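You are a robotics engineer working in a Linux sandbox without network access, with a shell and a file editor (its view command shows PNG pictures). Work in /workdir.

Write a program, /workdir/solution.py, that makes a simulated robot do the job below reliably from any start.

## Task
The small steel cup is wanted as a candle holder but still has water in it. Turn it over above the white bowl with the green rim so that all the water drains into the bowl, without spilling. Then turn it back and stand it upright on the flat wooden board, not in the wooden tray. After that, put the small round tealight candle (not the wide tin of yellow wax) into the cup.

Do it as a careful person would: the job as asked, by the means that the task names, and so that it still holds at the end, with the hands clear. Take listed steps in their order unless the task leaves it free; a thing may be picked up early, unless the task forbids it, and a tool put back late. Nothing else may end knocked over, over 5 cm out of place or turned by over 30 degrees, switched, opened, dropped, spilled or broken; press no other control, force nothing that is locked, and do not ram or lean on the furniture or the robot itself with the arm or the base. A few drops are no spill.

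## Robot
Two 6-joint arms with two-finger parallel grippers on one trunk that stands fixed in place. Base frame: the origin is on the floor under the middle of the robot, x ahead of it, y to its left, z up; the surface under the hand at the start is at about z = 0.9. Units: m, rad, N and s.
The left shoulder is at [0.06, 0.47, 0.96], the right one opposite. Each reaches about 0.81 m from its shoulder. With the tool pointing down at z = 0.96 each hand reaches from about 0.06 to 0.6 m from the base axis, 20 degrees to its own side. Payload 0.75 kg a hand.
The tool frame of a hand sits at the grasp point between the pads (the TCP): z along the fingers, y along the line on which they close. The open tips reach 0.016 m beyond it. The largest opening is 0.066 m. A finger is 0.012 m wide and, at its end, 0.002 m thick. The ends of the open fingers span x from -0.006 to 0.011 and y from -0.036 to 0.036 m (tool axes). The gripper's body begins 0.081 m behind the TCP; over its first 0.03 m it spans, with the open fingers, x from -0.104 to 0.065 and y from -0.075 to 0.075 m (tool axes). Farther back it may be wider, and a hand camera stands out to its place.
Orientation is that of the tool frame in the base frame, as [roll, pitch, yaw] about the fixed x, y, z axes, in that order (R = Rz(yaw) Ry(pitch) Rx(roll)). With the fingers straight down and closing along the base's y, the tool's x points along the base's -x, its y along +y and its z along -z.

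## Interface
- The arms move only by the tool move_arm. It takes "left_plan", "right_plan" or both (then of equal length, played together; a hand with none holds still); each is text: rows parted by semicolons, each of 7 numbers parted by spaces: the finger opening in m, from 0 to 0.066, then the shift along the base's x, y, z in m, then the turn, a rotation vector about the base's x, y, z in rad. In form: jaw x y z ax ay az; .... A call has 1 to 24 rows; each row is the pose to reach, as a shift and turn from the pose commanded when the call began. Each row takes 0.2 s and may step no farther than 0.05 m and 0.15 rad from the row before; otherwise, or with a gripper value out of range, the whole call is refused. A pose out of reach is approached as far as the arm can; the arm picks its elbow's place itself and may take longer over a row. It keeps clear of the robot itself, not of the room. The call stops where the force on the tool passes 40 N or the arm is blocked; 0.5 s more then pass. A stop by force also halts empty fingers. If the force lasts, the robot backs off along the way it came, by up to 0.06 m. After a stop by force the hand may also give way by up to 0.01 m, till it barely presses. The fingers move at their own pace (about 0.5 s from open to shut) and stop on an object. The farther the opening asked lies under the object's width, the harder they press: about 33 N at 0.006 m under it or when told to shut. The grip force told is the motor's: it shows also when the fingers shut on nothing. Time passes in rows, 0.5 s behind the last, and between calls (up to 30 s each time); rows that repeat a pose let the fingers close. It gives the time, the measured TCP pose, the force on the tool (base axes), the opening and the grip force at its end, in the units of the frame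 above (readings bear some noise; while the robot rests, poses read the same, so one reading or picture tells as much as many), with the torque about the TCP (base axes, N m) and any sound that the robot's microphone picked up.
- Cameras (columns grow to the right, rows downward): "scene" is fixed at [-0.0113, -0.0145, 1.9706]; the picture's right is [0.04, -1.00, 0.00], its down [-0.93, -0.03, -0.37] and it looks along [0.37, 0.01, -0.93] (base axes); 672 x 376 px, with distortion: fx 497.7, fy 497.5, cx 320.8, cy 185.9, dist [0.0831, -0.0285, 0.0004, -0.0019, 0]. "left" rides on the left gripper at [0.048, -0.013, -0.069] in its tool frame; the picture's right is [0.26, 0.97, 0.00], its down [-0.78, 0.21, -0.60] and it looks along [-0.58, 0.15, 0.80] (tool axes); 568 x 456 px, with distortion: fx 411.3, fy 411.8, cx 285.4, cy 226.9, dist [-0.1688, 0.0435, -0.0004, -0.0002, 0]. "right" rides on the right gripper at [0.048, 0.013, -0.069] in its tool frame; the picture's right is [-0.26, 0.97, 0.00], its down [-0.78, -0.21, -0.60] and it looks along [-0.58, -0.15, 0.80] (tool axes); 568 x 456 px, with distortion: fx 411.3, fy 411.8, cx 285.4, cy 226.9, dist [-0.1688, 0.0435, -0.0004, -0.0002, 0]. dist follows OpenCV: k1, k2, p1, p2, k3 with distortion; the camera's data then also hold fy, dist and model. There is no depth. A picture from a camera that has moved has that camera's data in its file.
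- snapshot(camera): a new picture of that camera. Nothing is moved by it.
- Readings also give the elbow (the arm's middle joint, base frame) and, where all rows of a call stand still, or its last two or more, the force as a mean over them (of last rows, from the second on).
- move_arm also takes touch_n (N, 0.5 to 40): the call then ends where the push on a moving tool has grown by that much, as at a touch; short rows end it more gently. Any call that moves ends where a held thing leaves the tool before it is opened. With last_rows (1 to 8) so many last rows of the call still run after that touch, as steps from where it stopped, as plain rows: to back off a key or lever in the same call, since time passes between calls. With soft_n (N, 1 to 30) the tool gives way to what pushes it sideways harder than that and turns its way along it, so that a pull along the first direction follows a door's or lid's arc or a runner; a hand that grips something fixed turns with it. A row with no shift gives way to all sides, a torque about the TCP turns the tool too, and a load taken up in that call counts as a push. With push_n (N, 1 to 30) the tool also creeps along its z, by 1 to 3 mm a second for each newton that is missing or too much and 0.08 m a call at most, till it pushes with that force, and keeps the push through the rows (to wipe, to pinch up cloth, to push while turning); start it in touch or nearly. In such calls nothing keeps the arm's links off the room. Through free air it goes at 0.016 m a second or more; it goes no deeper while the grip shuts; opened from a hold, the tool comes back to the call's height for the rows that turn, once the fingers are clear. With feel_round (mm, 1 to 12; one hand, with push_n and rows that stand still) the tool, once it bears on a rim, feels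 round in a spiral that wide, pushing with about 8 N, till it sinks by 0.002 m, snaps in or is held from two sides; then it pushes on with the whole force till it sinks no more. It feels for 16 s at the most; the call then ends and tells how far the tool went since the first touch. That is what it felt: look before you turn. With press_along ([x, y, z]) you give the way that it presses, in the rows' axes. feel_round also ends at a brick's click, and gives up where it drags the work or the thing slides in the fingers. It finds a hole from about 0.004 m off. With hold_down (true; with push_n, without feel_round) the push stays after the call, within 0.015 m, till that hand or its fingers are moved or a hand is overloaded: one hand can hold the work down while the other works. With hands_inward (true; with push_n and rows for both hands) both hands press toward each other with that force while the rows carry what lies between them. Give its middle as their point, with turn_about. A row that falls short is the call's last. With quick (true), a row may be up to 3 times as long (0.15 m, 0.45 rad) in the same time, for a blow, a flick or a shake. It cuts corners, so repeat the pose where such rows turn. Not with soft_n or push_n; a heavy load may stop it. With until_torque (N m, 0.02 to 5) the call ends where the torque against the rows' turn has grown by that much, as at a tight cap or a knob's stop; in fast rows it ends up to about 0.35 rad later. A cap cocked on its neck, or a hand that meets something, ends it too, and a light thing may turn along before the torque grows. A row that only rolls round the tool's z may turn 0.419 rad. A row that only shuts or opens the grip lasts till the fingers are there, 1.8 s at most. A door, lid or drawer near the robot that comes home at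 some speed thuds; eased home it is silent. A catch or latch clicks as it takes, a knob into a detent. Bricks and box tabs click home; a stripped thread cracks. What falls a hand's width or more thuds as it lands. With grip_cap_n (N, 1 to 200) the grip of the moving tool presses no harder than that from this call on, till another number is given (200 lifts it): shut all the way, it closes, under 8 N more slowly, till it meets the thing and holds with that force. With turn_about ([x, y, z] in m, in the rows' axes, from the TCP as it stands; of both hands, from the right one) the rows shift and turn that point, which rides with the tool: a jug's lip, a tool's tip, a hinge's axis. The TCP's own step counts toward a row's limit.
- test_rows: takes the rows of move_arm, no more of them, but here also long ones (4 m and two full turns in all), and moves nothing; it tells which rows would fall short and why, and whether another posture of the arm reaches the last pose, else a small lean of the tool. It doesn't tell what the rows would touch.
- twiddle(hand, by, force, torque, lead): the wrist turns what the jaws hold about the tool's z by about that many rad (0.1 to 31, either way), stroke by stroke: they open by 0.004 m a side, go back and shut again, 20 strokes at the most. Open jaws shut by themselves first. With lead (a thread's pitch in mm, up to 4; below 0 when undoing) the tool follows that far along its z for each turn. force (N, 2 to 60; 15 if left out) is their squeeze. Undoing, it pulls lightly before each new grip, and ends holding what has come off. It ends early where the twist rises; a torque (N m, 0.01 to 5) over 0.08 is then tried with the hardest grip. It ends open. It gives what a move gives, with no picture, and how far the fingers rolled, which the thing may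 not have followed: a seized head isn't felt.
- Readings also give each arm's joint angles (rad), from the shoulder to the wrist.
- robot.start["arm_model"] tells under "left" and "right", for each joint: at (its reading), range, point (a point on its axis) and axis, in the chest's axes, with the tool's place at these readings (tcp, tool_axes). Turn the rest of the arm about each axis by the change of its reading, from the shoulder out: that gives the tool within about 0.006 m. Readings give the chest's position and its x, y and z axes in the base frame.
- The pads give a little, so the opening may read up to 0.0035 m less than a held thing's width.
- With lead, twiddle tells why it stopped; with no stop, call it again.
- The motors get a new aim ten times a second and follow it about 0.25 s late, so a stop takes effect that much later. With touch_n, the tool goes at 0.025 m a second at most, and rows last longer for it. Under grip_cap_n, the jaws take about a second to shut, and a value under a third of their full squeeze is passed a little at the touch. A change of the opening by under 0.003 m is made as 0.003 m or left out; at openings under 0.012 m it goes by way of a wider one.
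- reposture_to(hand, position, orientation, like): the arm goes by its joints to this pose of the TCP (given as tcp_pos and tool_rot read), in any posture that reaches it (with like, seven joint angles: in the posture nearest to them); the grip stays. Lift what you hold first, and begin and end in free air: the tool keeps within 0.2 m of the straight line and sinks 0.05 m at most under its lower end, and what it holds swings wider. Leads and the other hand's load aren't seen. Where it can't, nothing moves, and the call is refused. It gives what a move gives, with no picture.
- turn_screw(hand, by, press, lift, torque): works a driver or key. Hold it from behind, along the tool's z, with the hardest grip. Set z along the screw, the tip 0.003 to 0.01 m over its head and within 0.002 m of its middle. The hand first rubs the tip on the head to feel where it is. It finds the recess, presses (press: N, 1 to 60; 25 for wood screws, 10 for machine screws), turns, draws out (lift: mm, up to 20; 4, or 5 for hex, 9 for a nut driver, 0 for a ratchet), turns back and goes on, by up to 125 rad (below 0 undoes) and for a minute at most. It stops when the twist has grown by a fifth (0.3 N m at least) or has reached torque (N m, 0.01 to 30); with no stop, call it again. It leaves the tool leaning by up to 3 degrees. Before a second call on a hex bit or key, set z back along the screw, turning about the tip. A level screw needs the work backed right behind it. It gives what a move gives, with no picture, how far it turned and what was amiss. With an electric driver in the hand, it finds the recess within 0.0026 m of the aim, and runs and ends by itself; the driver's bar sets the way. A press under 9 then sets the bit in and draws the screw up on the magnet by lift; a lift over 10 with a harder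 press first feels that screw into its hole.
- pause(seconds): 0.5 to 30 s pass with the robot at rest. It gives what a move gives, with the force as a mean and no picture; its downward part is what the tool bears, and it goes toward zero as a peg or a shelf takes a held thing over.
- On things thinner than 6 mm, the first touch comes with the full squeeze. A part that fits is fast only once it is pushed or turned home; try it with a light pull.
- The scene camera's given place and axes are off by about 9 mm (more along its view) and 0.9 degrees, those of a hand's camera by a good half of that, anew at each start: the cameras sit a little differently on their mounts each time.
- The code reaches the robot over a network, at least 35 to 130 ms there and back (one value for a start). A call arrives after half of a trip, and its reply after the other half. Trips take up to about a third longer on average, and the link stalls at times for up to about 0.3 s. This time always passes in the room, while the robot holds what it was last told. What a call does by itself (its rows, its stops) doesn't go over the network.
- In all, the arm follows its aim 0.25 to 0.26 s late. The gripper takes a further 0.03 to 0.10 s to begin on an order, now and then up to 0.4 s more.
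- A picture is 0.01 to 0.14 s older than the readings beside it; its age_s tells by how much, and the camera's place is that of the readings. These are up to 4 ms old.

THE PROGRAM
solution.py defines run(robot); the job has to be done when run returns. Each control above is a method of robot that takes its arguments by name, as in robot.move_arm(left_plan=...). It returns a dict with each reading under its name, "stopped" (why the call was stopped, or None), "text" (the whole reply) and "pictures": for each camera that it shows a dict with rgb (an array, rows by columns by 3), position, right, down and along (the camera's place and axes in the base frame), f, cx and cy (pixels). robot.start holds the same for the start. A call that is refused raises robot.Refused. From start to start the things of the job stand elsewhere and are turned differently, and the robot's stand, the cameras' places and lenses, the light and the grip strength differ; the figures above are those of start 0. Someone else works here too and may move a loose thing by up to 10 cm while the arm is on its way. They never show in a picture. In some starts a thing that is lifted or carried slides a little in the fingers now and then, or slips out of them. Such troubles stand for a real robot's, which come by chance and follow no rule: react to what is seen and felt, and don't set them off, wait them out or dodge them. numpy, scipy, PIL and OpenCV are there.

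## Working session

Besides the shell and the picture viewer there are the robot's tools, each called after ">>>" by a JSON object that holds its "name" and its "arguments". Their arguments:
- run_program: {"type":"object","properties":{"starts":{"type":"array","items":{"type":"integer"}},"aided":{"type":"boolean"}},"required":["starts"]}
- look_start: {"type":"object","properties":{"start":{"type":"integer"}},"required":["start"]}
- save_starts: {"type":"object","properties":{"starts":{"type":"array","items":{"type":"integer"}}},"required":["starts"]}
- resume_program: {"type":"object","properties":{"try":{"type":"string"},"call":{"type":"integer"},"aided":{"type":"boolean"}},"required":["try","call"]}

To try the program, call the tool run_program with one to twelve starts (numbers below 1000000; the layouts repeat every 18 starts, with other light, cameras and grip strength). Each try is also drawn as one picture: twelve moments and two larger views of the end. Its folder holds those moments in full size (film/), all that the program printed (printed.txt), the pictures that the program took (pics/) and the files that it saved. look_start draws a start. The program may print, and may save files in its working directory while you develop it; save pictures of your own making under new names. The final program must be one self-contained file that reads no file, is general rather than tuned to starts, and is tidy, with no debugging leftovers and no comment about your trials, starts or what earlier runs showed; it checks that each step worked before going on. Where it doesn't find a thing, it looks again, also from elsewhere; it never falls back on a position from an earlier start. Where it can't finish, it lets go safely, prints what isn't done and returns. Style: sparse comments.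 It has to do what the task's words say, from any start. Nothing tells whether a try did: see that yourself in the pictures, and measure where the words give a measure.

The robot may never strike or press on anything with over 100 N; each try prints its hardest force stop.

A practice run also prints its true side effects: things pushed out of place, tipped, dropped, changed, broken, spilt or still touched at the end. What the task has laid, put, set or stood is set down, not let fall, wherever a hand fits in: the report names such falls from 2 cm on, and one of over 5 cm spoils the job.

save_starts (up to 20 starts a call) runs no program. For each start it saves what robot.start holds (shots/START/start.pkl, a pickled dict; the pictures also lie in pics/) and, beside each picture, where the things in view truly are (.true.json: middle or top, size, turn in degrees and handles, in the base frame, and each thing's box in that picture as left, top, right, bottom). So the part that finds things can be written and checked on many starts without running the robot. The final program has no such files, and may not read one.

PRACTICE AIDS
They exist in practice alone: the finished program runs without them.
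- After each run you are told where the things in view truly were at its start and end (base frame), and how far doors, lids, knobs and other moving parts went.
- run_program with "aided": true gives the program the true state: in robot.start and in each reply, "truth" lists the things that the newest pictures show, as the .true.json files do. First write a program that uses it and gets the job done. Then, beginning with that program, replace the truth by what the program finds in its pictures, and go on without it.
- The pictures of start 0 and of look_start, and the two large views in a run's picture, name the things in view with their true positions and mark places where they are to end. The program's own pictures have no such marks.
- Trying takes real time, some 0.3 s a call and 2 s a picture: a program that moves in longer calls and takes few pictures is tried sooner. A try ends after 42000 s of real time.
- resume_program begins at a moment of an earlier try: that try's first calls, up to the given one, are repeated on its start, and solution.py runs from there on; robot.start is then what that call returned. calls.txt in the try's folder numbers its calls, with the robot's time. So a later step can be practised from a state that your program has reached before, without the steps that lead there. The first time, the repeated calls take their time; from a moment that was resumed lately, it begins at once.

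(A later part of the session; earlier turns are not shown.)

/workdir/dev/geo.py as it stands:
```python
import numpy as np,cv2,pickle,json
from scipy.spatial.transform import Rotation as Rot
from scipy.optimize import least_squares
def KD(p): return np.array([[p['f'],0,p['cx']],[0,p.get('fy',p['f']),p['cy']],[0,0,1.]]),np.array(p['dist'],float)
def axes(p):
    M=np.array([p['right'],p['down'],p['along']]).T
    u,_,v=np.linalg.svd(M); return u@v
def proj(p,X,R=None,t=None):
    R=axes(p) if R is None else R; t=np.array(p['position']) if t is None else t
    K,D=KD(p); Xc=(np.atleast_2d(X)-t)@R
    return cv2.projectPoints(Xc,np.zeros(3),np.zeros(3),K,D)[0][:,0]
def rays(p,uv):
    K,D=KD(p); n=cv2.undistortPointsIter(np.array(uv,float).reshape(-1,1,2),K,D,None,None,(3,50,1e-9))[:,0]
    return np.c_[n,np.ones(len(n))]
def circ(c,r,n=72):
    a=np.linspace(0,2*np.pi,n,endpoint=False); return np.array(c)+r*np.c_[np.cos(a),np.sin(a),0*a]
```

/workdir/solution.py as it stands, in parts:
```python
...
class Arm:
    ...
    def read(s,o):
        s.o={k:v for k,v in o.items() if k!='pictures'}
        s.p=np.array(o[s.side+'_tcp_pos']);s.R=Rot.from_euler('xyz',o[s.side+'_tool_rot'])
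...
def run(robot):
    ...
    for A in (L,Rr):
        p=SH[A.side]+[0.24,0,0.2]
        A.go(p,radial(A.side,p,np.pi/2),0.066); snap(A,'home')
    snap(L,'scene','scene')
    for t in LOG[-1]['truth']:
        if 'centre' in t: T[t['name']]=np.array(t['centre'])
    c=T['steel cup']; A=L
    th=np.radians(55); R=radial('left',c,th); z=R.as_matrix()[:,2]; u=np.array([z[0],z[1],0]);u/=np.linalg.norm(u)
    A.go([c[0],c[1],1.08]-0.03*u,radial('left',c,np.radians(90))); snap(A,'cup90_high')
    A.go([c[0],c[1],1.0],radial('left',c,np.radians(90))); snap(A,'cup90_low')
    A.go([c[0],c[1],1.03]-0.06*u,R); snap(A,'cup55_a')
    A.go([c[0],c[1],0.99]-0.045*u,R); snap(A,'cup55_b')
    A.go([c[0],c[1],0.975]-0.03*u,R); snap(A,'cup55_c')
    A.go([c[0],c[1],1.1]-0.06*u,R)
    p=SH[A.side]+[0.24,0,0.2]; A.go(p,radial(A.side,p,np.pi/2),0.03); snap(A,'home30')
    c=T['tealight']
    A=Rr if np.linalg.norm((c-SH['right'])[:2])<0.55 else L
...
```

View /tmp/m0.png

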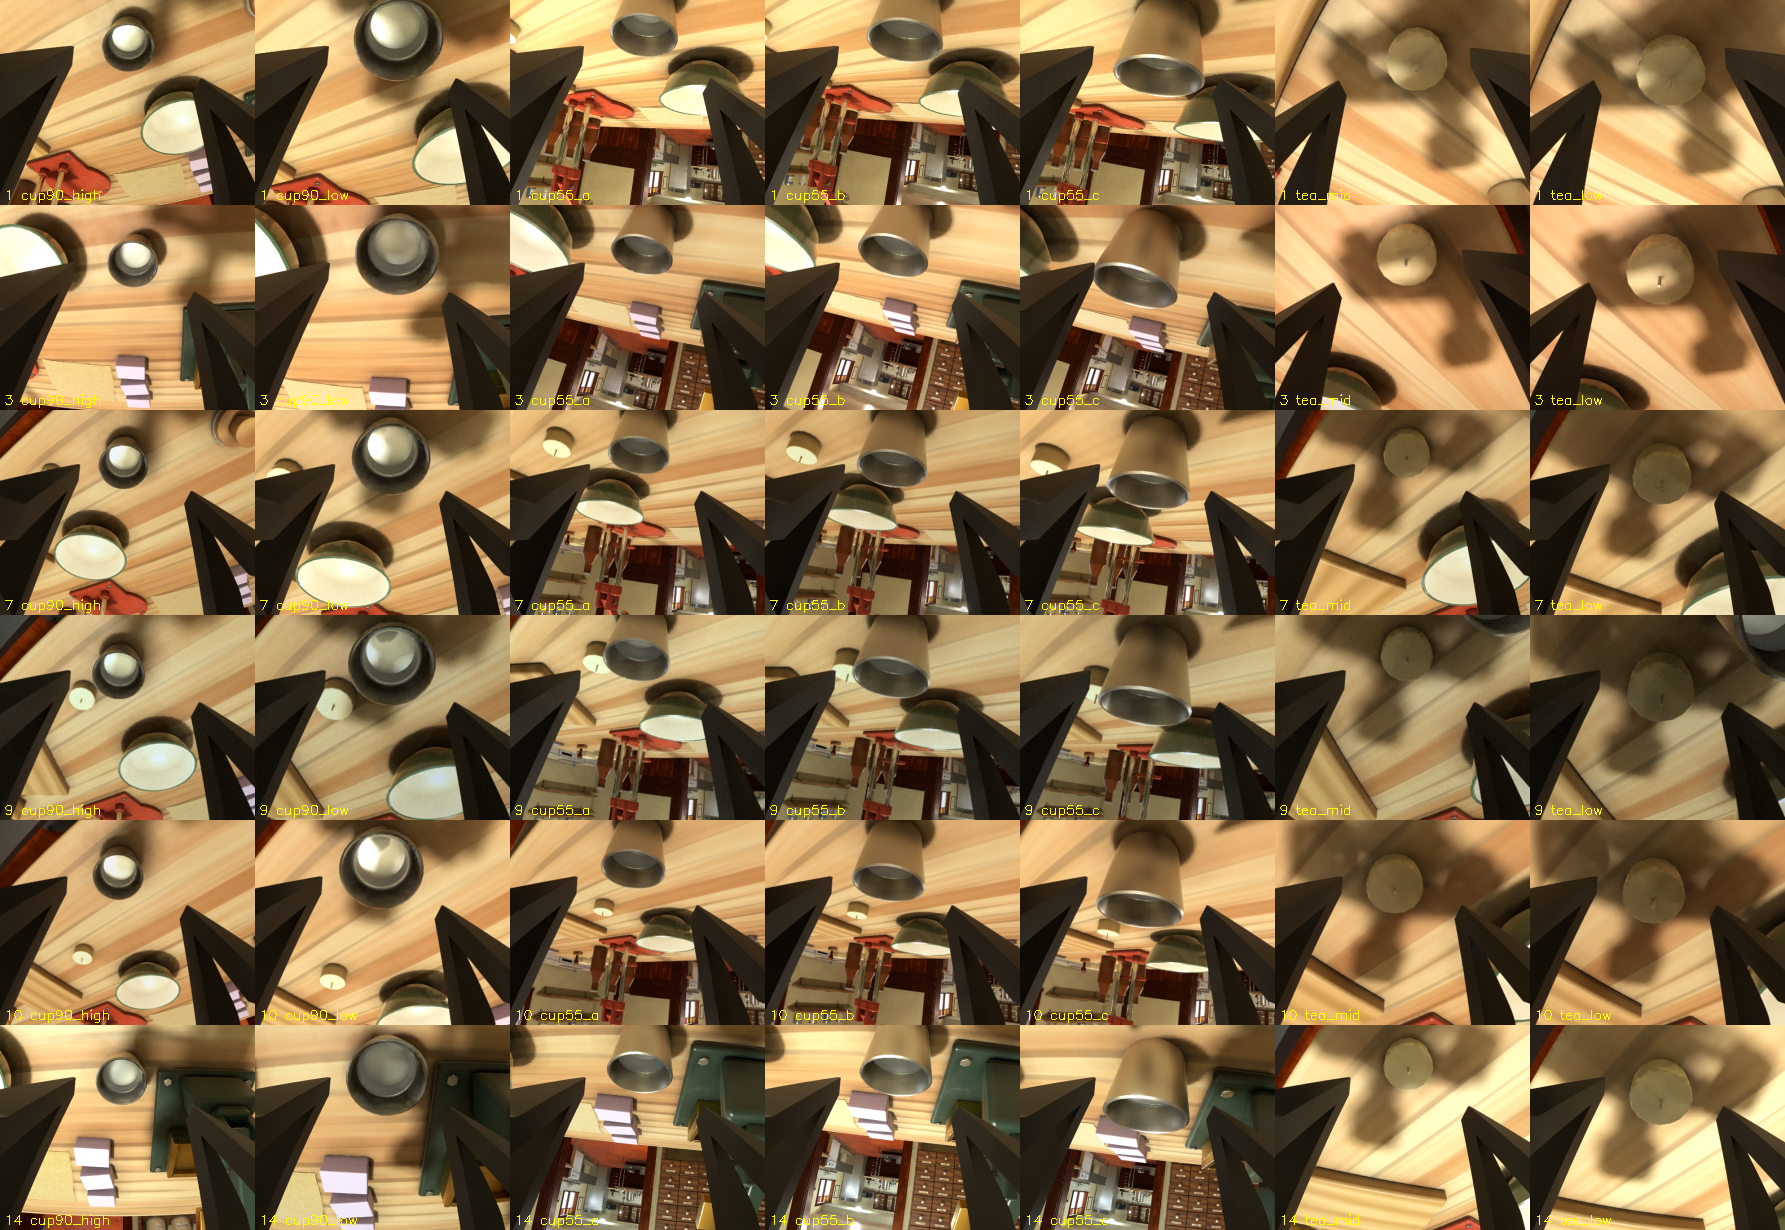

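```bash
cd /workdir; python3 - <<'EOF'
import sys; sys.path.insert(0,'/workdir/dev')
from geo import *
L=pickle.load(open('/workdir/runs/003_start7/log.pkl','rb'))
ims=[]
for e in L:
    if e['tag'] in('home','home30','tea_high38') and e['side']=='left':
        p=e['pic'];r=e['read'];s=e['side']
        R=Rot.from_euler('xyz',r[s+'_tool_rot']).as_matrix();t=np.array(r[s+'_tcp_pos']);w=r[s+'_grip_width']
        print(e['tag'],w,R.T@(p['position']-t),(R.T@axes(p)).round(4).tolist())
        im=(255*(p['rgb'][:,:,::-1]/255.)**0.45).astype(np.uint8).copy()
        for sy in(-1,1):
            for x in(-0.006,0.006,0.011):
                u=proj(p,t+R@np.array([x,sy*w/2,0.016]))[0]; cv2.circle(im,(int(u[0]),int(u[1])),2,(255,0,0),-1)
            u=proj(p,t+R@np.array([0,sy*w/2,0.0]))[0]; cv2.circle(im,(int(u[0]),int(u[1])),2,(0,0,255),-1)
        ims.append(im)
cv2.imwrite('/tmp/m0.png',np.hstack(ims))
EOF
```

```text
home 0.066 [ 0.04791084 -0.0126166  -0.06881848] [[0.2579, -0.7756, -0.5761], [0.9662, 0.2065, 0.1545], [-0.0008, -0.5964, 0.8027]]
home30 0.0299 [ 0.04743837 -0.01298799 -0.06893767] [[0.2574, -0.7757, -0.5762], [0.9663, 0.2057, 0.1548], [-0.0016, -0.5967, 0.8025]]
tea_high38 0.038 [ 0.04698295 -0.01317364 -0.06980793] [[0.2546, -0.7763, -0.5766], [0.967, 0.2038, 0.1526], [-0.0009, -0.5965, 0.8026]]
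```

View /tmp/m0.png

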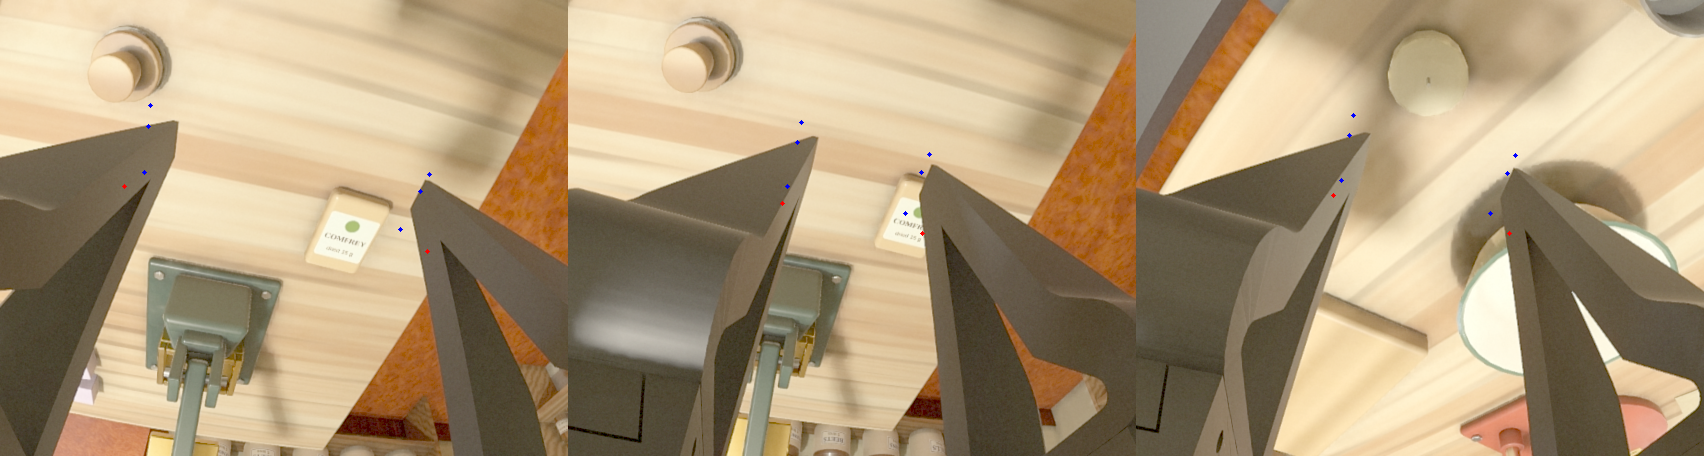

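```bash
cd /workdir; cat > dev/fing.py <<'EOF'
import sys; sys.path.insert(0,'/workdir/dev')
from geo import *
import glob
def corners(p,side):
    im=p['rgb']; g=cv2.GaussianBlur(im.max(2).astype(np.float32),(0,0),0.7)
    m=(g<85).astype(np.uint8); m=cv2.morphologyEx(m,cv2.MORPH_OPEN,np.ones((2,2)))
    n,lab=cv2.connectedComponents(m); res=[]
    for sx,seed in ((1,(330,8)),(-1,(330,559))):
        labs=lab[200:455,seed[1]]; labs=labs[labs>0]
        if len(labs)==0: return None
        k=np.bincount(labs).argmax()
        c=max(cv2.findContours((lab==k).astype(np.uint8),0,1)[0],key=len)[:,0].astype(float)
        top=c[np.argmax(sx*c[:,0]*0.8-c[:,1])]
        i=np.argmin(np.linalg.norm(c-top,axis=1)); c=np.roll(c,-i+200,0)[:400]
        if sx>0: c=c[::-1]
        i=np.argmin(np.linalg.norm(c-top,axis=1)); d=np.linalg.norm(c-top,axis=1); idx=np.arange(len(c))
        segs=[c[(idx<i)&(d>8)&(d<70)],c[(idx>i)&(d>7)&(d<27)],c[(idx>i)&(d>50)&(d<130)]]
        ls=[]
        for s in segs:
            if len(s)<8: return None
            cc=s.mean(0); v=np.linalg.svd(s-cc)[2]; nrm=v[1]
            ts=np.arange(-4,4.01,0.25); P=s[:,None]+ts[None,:,None]*nrm
            val=cv2.remap(g,P[...,0].astype(np.float32),P[...,1].astype(np.float32),cv2.INTER_LINEAR)
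            gr=np.abs(np.gradient(val,axis=1))**2; s2=s+((gr*ts).sum(1)/gr.sum(1))[:,None]*nrm
            r=rays(p,s2)[:,:2]; cc=r.mean(0); v=np.linalg.svd(r-cc)[2]
            if np.std((r-cc)@v[1])*411>0.45: return None
            ls.append(np.r_[v[1],-v[1]@cc])
        res.append(ls)
    return res
if __name__=='__main__':
    D=[]
    for s in range(18):
        d=pickle.load(open(f'/workdir/shots/{s}/start.pkl','rb'))
        for side in('left','right'):
            r=corners(d['pictures'][side],side)
            if r: D.append((s,side,0.066,r))
    for f in glob.glob('/workdir/runs/003_*/log.pkl'):
        s=int(f.split('start')[1].split('/')[0])
        for e in pickle.load(open(f,'rb')):
            if e['tag'] in('home','home30','tea_high38','tea_high','cup90_high'):
                r=corners(e['pic'],e['side'])
                if r: D.append((s,e['side'],e['read'][e['side']+'_grip_width'],r))
    print(len(D),sum(d[2]<0.06 for d in D))
    Rc={'left':np.array([[0.2579,-0.7756,-0.5761],[0.9662,0.2065,0.1545],[-0.0008,-0.5964,0.8027]])}
    u,_,v=np.linalg.svd(Rc['left']);Rc['left']=u@v
    Rc['right']=np.diag([1,-1,1])@Rc['left']@np.diag([-1,1,1])
    tc={'left':np.array([0.048,-0.013,-0.069]),'right':np.array([0.048,0.013,-0.069])}
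    keys=sorted({d[:2] for d in D})
    def model(x):
        A=np.array([x[0],x[1],x[2]]);B=np.array([x[3],x[4],x[5]])
        C=A+np.array([x[6],x[7],-0.015]);E=B+np.array([x[8],x[9],-0.015]);return C,A,B,E
    def res(x):
        out=[];C,A,B,E=model(x)
        for s,side,w,r in D:
            k=keys.index((s,side));t=tc[side]+x[10+6*k:13+6*k];R=Rc[side]@Rot.from_rotvec(x[13+6*k:16+6*k]).as_matrix()
            for sy,ls in zip((-1,1),r):
                P=np.array([C,A,B,E])+[0,w/2,0];P[:,1]*=sy;Q=(P-t)@R;Q/=Q[:,2:]
                out+=[ls[0]@Q[0]*411,ls[0]@Q[1]*411,ls[1]@Q[1]*411,ls[1]@Q[2]*411,ls[2]@Q[2]*411,ls[2]@Q[3]*411]
        z=x[10:].reshape(-1,6)
        return np.r_[out,(z[:,:3]/0.003).ravel()*0.5,(z[:,3:]/0.005).ravel()*0.5]
    x0=np.r_[0.006,0,0.016,-0.004,0,0.016,0.003,0.005,-0.003,0,np.zeros(6*len(keys))]
    f=least_squares(res,x0,loss='soft_l1',x_scale=0.001)
    print(np.array(model(f.x)).round(5)*1000, np.median(np.abs(f.fun[:12*len(D)])),np.abs(f.fun[:12*len(D)]).max())
    z=f.x[10:].reshape(-1,6);print(z.std(0),z.mean(0),len(keys)); print((z[:,:3]*1000).round(1).T)
EOF
python3 dev/fing.py
```

```text
21 1
[[  4.81  11.91  23.96]
 [  0.87   8.47  38.96]
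 [-11.34   7.92  37.89]
 [-15.34   8.64  22.89]] 0.21401629031174113 142.345766758235
[0.00521528 0.0040336  0.007043   0.00266391 0.02250189 0.07137712] [-0.00058261 -0.0017083   0.00038988  0.00078285  0.00373279 -0.01793929] 17
[[ -3.8  -3.6   2.8  -2.5   6.7   0.2   0.5   2.9 -14.8  -4.1   1.6   1.7
    2.8   3.    6.   -0.5  -8.8]
 [ -0.3  -6.2  -7.5  -4.   -8.2  -1.1  -5.8   3.6  -1.    1.2  -1.7   2.3
   -6.3   5.3   2.8   1.5  -3.5]
 [ 11.    3.1  -3.    2.1 -11.3   1.6   6.8  -2.6   7.    5.4  -3.5  -6.8
   -4.3   0.1  -9.6  -5.   15.7]]
```

```bash
cd /workdir; python3 - <<'EOF'
import sys; sys.path.insert(0,'/workdir/dev')
from geo import *
L=pickle.load(open('/workdir/runs/003_start7/log.pkl','rb'))
ims=[]
for e in L:
    if e['tag'] in('home','home30') and e['side']=='left':
        im=(255*(e['pic']['rgb'][:,:,::-1]/255.)**0.45).astype(np.uint8)
        for (x,y) in ([(130,105),(380,160)] if e['tag']=='home' else [(190,120),(320,150)]):
            ims.append(cv2.resize(im[y:y+80,x:x+80],None,fx=5,fy=5,interpolation=cv2.INTER_CUBIC))
cv2.imwrite('/tmp/m0.png',np.hstack(ims))
EOF
```

```text
(no output)
```

View /tmp/m0.png

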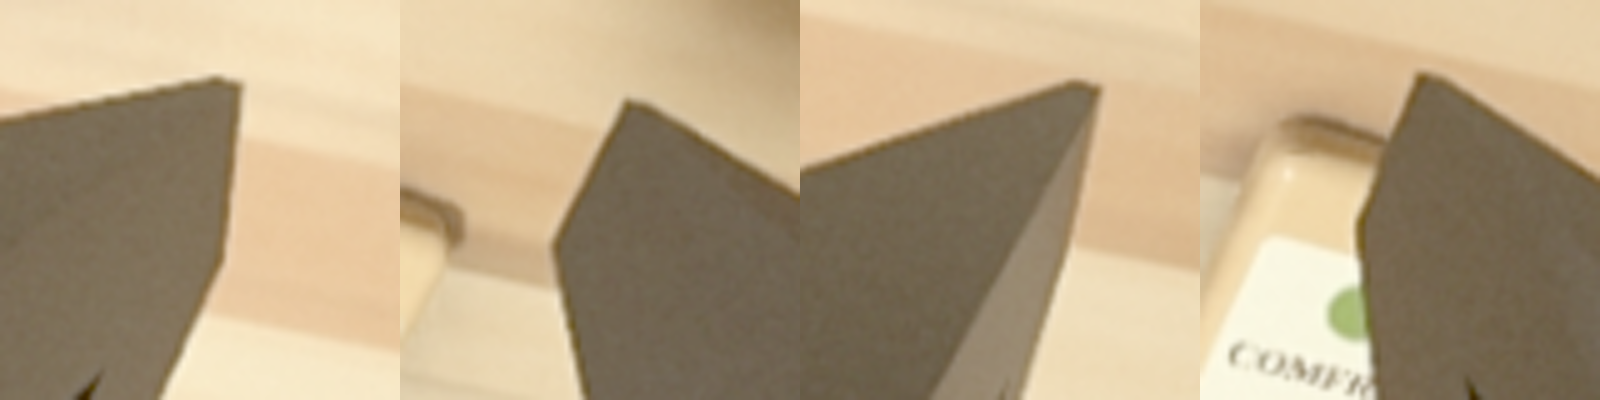

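```bash
cd /workdir; cat > dev/fing.py <<'EOF'
import sys; sys.path.insert(0,'/workdir/dev')
from geo import *
import glob
Rc={'left':np.array([[0.2579,-0.7756,-0.5761],[0.9662,0.2065,0.1545],[-0.0008,-0.5964,0.8027]])}
u,_,v=np.linalg.svd(Rc['left']);Rc['left']=u@v
Rc['right']=np.diag([1,-1,1])@Rc['left']@np.diag([-1,1,1])
tc={'left':np.array([0.048,-0.013,-0.069]),'right':np.array([0.048,0.013,-0.069])}
L=pickle.load(open('/workdir/runs/003_start7/log.pkl','rb')); p=L[0]['pic']
obs=[(0.066,-1,(177.7,121.3),(174.1,156.7)),(0.066,1,(425.1,179.3),(410.1,208.3)),(0.0299,-1,(249.7,136.7),(243.5,169)),(0.0299,1,(363.3,163.9),(350.9,195.1))]
def r0(x):
    o=[]
    for w,sy,a,b in obs:
        P=np.array([[x[0],sy*(w/2+x[1]),0.016],[-x[0],sy*(w/2+x[1]),0.016]])
        o.append(proj(p,P,Rc['left']@Rot.from_rotvec(x[5:]).as_matrix(),tc['left']+x[2:5])-np.array([a,b]))
    return np.r_[np.ravel(o),x[5:]/0.01]
f=least_squares(r0,np.r_[0.005,np.zeros(7)],x_scale=0.001);print(f.x*1000,f.fun.round(2))
t=tc['left']+f.x[2:5];R=Rc['left']@Rot.from_rotvec(f.x[5:]).as_matrix()
def line3(pairs,sym):
    N=[];d=[]
    for w,sy,a,b in pairs:
        r=rays(p,[a,b])@R.T;n=np.cross(r[0],r[1]);n/=np.linalg.norm(n)
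        N.append(n*[1,sy,1]);d.append(n@t-n[1]*sy*w/2)
    N=np.array(N);d=np.array(d)
    for z in(0.016,0.006,-0.004,-0.014,-0.024):
        s=np.linalg.lstsq(N[:,:2],d-N[:,2]*z,rcond=None); print(sym,z,(s[0]*1000).round(1),(N[:,:2]@s[0]-d+N[:,2]*z).round(4))
line3([(0.066,-1,(172.7,119.8),(0,155)),(0.0299,-1,(244.5,135.5),(189.5,153.5)),(0.066,1,(429.7,180.3),(567,264)),(0.0299,1,(367.5,165),(399.5,187))],'outer')
line3([(0.066,-1,(174.1,156.7),(70,412)),(0.066,1,(410.1,208.3),(436,455)),(0.0299,1,(350.9,195.1),(369,455)),(0.0299,-1,(243.5,169),(160,412))],'inner')
EOF
python3 dev/fing.py
```

```text
[ 4.8683241   0.04105938  0.21563155 -4.56764086 -9.58883886 -1.23811231
 -1.77429237  8.40809234] [ 0.56 -0.21 -0.05 -1.03 -0.01  0.15  0.28  0.05  0.38  0.29 -1.04  1.36
 -0.02 -0.05 -0.14 -0.55 -0.12 -0.18  0.84]
outer 0.016 [4.9 1.5] [-0.     -0.      0.0001 -0.0001]
outer 0.006 [6.8 5.7] [-0.0001 -0.0001  0.0002 -0.0003]
outer -0.004 [8.7 9.9] [-0.0001 -0.0001  0.0002 -0.0004]
outer -0.014 [10.6 14.1] [-0.0002 -0.0001  0.0003 -0.0006]
outer -0.024 [12.5 18.3] [-0.0002 -0.0001  0.0004 -0.0008]
inner 0.016 [-4.7 -0.1] [ 0.     -0.      0.0001  0.    ]
inner 0.006 [-10.3   1.4] [ 0.0001 -0.0001  0.0002 -0.    ]
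inner -0.004 [-15.9   2.8] [ 0.0002 -0.0001  0.0002 -0.    ]
inner -0.014 [-21.6   4.3] [ 0.0002 -0.0001  0.0003 -0.0001]
inner -0.024 [-27.2   5.8] [ 0.0003 -0.0002  0.0004 -0.0001]
```

```bash
cd /workdir; cat > dev/fing2.py <<'EOF'
import sys; sys.path.insert(0,'/workdir/dev')
from geo import *
import glob,time
Rc={'left':np.array([[0.2579,-0.7756,-0.5761],[0.9662,0.2065,0.1545],[-0.0008,-0.5964,0.8027]])}
u,_,v=np.linalg.svd(Rc['left']);Rc['left']=u@v
Rc['right']=np.diag([1,-1,1])@Rc['left']@np.diag([-1,1,1])
tc={'left':np.array([0.048,-0.013,-0.069]),'right':np.array([0.048,0.013,-0.069])}
def pr(p,Q):
    k1,k2,p1,p2,k3=p['dist'];x=Q[...,0]/Q[...,2];y=Q[...,1]/Q[...,2];r=x*x+y*y;s=1+r*(k1+r*(k2+r*k3))
    return np.stack([p['f']*(x*s+2*p1*x*y+p2*(r+2*x*x))+p['cx'],p['fy']*(y*s+p1*(r+2*y*y)+2*p2*x*y)+p['cy']],-1)
def samp(g,uv): 
    sh=uv.shape[:-1];u=uv.reshape(-1,sh[-1],2).astype(np.float32)
    return cv2.remap(g,u[...,0],u[...,1],cv2.INTER_LINEAR,borderMode=cv2.BORDER_REPLICATE).reshape(sh)
EDGES=np.array([[[7.8,7.8,1],[5.0,1.8,15.3]],[[4.0,0,16],[-4.0,0,16]],[[-5.5,0,14.6],[-13,2.1,1]]])/1000
def pts(w,E=EDGES):
    t=np.linspace(0,1,10)[None,:,None];P=(E[:,:1]*(1-t)+E[:,1:]*t).reshape(-1,3);T=np.repeat(E[:,1]-E[:,0],10,0)
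    P=P+[0,w/2,0];m=[1,-1,1]
    return np.r_[P*m,P],np.r_[T*m,T],np.repeat([1,-1],30)
def fit(p,side,w):
    g=np.log(cv2.GaussianBlur(p['rgb'].max(2).astype(np.float32),(0,0),0.8)+25)
    P,T,sg=pts(w);R=Rc[side];t0=tc[side]
    uv=pr(p,(P-t0)@R);d=pr(p,(P+0.01*T-t0)@R)-uv;n=np.c_[d[:,1],-d[:,0]]*sg[:,None];n/=np.linalg.norm(n,axis=1)[:,None]
    a=np.arange(-15,15.1,1.)/1000;G=np.stack(np.meshgrid(a,a,a[::2]*1.3),-1).reshape(-1,3)@R.T
    U=pr(p,(P[None]-t0-G[:,None])@R)
    sc=np.clip(samp(g,U+4*n)-samp(g,U-4*n),0,0.8).mean(1);t=t0+G[sc.argmax()]
    for w_ in(6,3):
        U=pr(p,(P-t)@R);s=np.arange(-w_,w_+.01,0.25);v=samp(g,U[:,None]+s[None,:,None]*n[:,None])
        gr=np.gradient(np.exp(v),axis=1).clip(0)**3;off=(gr*s).sum(1)/(gr.sum(1)+1e-9);Q=U+off[:,None]*n
        f=least_squares(lambda x:((pr(p,(P-x)@R)-Q)*n).sum(1),t,loss='cauchy',f_scale=0.7,x_scale=0.001);t=f.x
    return t-t0,sc.max(),f.fun,Q,n
if __name__=='__main__':
    D=[]
    for s in range(18):
        d=pickle.load(open(f'/workdir/shots/{s}/start.pkl','rb'))
        for side in('left','right'):
            t0=time.time();t,sc,r,Q,n=fit(d['pictures'][side],side,0.066); D.append((s,side,0.066,t,Q,n,d['pictures'][side]))
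            if s in(1,7,9):print(s,side,(t*1000).round(1),round(sc,2),np.median(abs(r)).round(2),time.time()-t0)
    for side in('left','right'):
        T=np.array([d[3] for d in D if d[1]==side])*1000;print(side,T.mean(0),T.std(0))
    for f in sorted(glob.glob('/workdir/runs/003_*/log.pkl')):
        s=int(f.split('start')[1].split('/')[0])
        for e in pickle.load(open(f,'rb')):
            if e['tag'] in('home30','tea_high38','tea_high','cup90_high'):
                w=e['read'][e['side']+'_grip_width'];t,sc,r,Q,n=fit(e['pic'],e['side'],w);D.append((s,e['side'],w,t,Q,n,e['pic']))
                if s in(1,7,9):print(s,e['side'],e['tag'],(t*1000).round(1),round(sc,2),np.median(abs(r)).round(2))
    pickle.dump([d[:6]+({k:v for k,v in d[6].items() if k!='rgb'},) for d in D],open('/tmp/fing.pkl','wb'))
EOF
python3 dev/fing2.py
```

```text
1 left [-8.3 -2.9  1.5] 0.8 0.2 0.05930900573730469
1 right [-7.1 -2.   4.1] 0.77 0.28 0.06441950798034668
7 left [ -0.1  -5.  -10.2] 0.66 0.65 0.06573128700256348
7 right [-3.6  2.9 -3.4] 0.66 0.41 0.06835389137268066
9 left [-4.7 -2.7  4.7] 0.68 0.24 0.06673192977905273
9 right [-2.7  0.7 -2.7] 0.75 0.29 0.07573246955871582
left [-4.12417339e+00 -1.93915377e-03 -1.06315837e+00] [3.80186796 3.29385154 5.77041428]
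right [-4.90796414 -0.52947725  0.31740332] [2.53379328 3.11456203 3.61042391]
1 left cup90_high [-8.4 -3.   1.5] 0.7 0.25
1 left home30 [-8.3 -3.   1.2] 0.79 0.26
1 right tea_high [-7.2 -2.   4.1] 0.8 0.25
1 right tea_high38 [-7.1 -1.9  3.8] 0.63 0.21
7 left cup90_high [ -0.1  -4.7 -10.2] 0.8 0.66
7 left home30 [  0.2  -4.8 -10.2] 0.77 0.4
7 left tea_high [ 0.5 -4.6 -9.8] 0.58 0.48
7 left tea_high38 [ 0.  -4.1 -8.7] 0.44 0.47
9 left cup90_high [-4.7 -2.6  4.8] 0.8 0.15
9 left home30 [-4.8 -2.6  4.8] 0.78 0.32
9 left tea_high [-4.7 -2.6  4.8] 0.71 0.15
9 left tea_high38 [-4.6 -2.8  4.3] 0.58 0.37
```

```bash
cd /workdir; cat > dev/fing3.py <<'EOF'
from fing2 import *
D=pickle.load(open('/tmp/fing.pkl','rb'))
keys=sorted({d[:2] for d in D})
from scipy.sparse import lil_matrix
def E_of(x):
    E=EDGES.copy()+[0.0045,0,0]
    E[0,0,:2]+=x[0:2];E[0,1,:2]+=x[2:4];E[1,:,1]+=x[4];E[1,0,1]+=x[9];E[1,1,1]-=x[9];E[2,0,:2]+=x[5:7];E[2,1,:2]+=x[7:9];return E
def res(x):
    E=E_of(x);o=[]
    for s,side,w,t,Q,n,p in D:
        k=keys.index((s,side));z=x[10+6*k:16+6*k];P=pts(w,E)[0]
        U=pr(p,(P-tc[side]-z[:3])@(Rc[side]@Rot.from_rotvec(z[3:]).as_matrix()))
        o.append(((U-Q)*n).sum(1))
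    z=x[10:].reshape(-1,6)
    return np.r_[np.ravel(o),(z[:,:3]/0.004).ravel()*0.6,(z[:,3:]/0.006).ravel()*0.6]
x0=np.zeros(10+6*len(keys))
for d in D: x0[10+6*keys.index(d[:2]):][:3]=d[3]+[0.0045,0,0]
f=least_squares(res,x0,loss='soft_l1',f_scale=0.6,x_scale=0.001,max_nfev=30)
print((E_of(f.x)*1000).round(2).tolist());r=f.fun[:60*len(D)].reshape(-1,60);print(np.median(abs(r),1).round(2))
z=f.x[10:].reshape(-1,6);print(z.mean(0)*1000,z.std(0)*1000); print(z[keys.index((7,'left'))]*1000)
EOF
cd dev; python3 fing3.py
```

```text
[[[11.97, 8.06, 1.0], [9.01, 2.1, 15.3]], [[8.5, -0.07, 16.0], [0.5, -0.13, 16.0]], [[-1.26, -0.07, 14.6], [-6.12, 1.29, 1.0]]]
[0.08 0.09 0.07 0.07 0.09 0.09 0.16 0.14 0.08 0.08 0.09 0.11 0.14 0.08
 0.37 0.11 0.08 0.07 0.12 0.07 0.13 0.08 0.08 0.06 0.09 0.09 0.09 0.09
 0.19 0.08 0.05 0.16 0.09 0.12 0.1  0.09 0.09 0.12 0.06 0.11 0.06 0.09
 0.08 0.15 0.09 0.11 0.12 0.14 4.22 0.2  0.07 0.3  0.13 0.09 0.13 0.15
 0.17 0.1  0.12 0.12 0.19 0.2  0.21 1.12 0.07 0.27 0.12 0.16]
[-0.2955521  -0.22225106 -0.21542193  0.5513936  -0.67799011  0.77982222] [3.25636974 3.15343732 4.79851953 3.30740839 3.97605611 3.58422743]
[  5.19462706  -3.70115207  -9.21034921  -7.64367414 -10.83021001
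   6.86710206]
```

>>> {"name": "save_starts", "arguments": {"starts": [18,19,20,21,22,23,24,25,26,27,28,29,30,31,32,33,34,35,36,37]}}

```text
shots/18: start.pkl, pics/000_scene.true.json, pics/000_right.true.json, pics/000_left.true.json
shots/19: start.pkl, pics/000_scene.true.json, pics/000_right.true.json, pics/000_left.true.json
shots/20: start.pkl, pics/000_scene.true.json, pics/000_right.true.json, pics/000_left.true.json
shots/21: start.pkl, pics/000_scene.true.json, pics/000_right.true.json, pics/000_left.true.json
shots/22: start.pkl, pics/000_scene.true.json, pics/000_right.true.json, pics/000_left.true.json
shots/23: start.pkl, pics/000_scene.true.json, pics/000_right.true.json, pics/000_left.true.json
shots/24: start.pkl, pics/000_scene.true.json, pics/000_right.true.json, pics/000_left.true.json
shots/25: start.pkl, pics/000_scene.true.json, pics/000_right.true.json, pics/000_left.true.json
shots/26: start.pkl, pics/000_scene.true.json, pics/000_right.true.json, pics/000_left.true.json
shots/27: start.pkl, pics/000_scene.true.json, pics/000_right.true.json, pics/000_left.true.json
shots/28: start.pkl, pics/000_scene.true.json, pics/000_right.true.json, pics/000_left.true.json
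shots/29: start.pkl, pics/000_scene.true.json, pics/000_right.true.json, pics/000_left.true.json
shots/30: start.pkl, pics/000_scene.true.json, pics/000_right.true.json, pics/000_left.true.json
shots/31: start.pkl, pics/000_scene.true.json, pics/000_right.true.json, pics/000_left.true.json
shots/32: start.pkl, pics/000_scene.true.json, pics/000_right.true.json, pics/000_left.true.json
shots/33: start.pkl, pics/000_scene.true.json, pics/000_right.true.json, pics/000_left.true.json
shots/34: start.pkl, pics/000_scene.true.json, pics/000_right.true.json, pics/000_left.true.json
shots/35: start.pkl, pics/000_scene.true.json, pics/000_right.true.json, pics/000_left.true.json
shots/36: start.pkl, pics/000_scene.true.json, pics/000_right.true.json, pics/000_left.true.json
shots/37: start.pkl, pics/000_scene.true.json, pics/000_right.true.json, pics/000_left.true.json
```

```bash
cd /workdir/dev; cat > rect.py <<'EOF'
from fing2 import *
def rect(p,z=0.9,res=0.002):
    X,Y=np.meshgrid(np.arange(0.8,0.14,-res),np.arange(0.6,-0.6,-res),indexing='ij')
    Q=(np.stack([X,Y,0*X+z],-1)-p['position'])@axes(p);U=pr(p,Q).astype(np.float32)
    return cv2.remap(p['rgb'],U[...,0],U[...,1],cv2.INTER_CUBIC)
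if __name__=='__main__':
    ims=[]
    for s in [18,19,20,21,22,24,26,28,31,32,34,35]:
        d=pickle.load(open(f'/workdir/shots/{s}/start.pkl','rb'));im=rect(d['pictures']['scene'])[:,:,::-1].copy();cv2.putText(im,str(s),(4,20),0,0.6,(255,255,255),2);ims.append(im)
    cv2.imwrite('/tmp/m0.png',np.vstack([np.hstack(ims[3*i:3*i+3]) for i in range(4)]))
EOF
python3 rect.py
```

```text
(no output)
```

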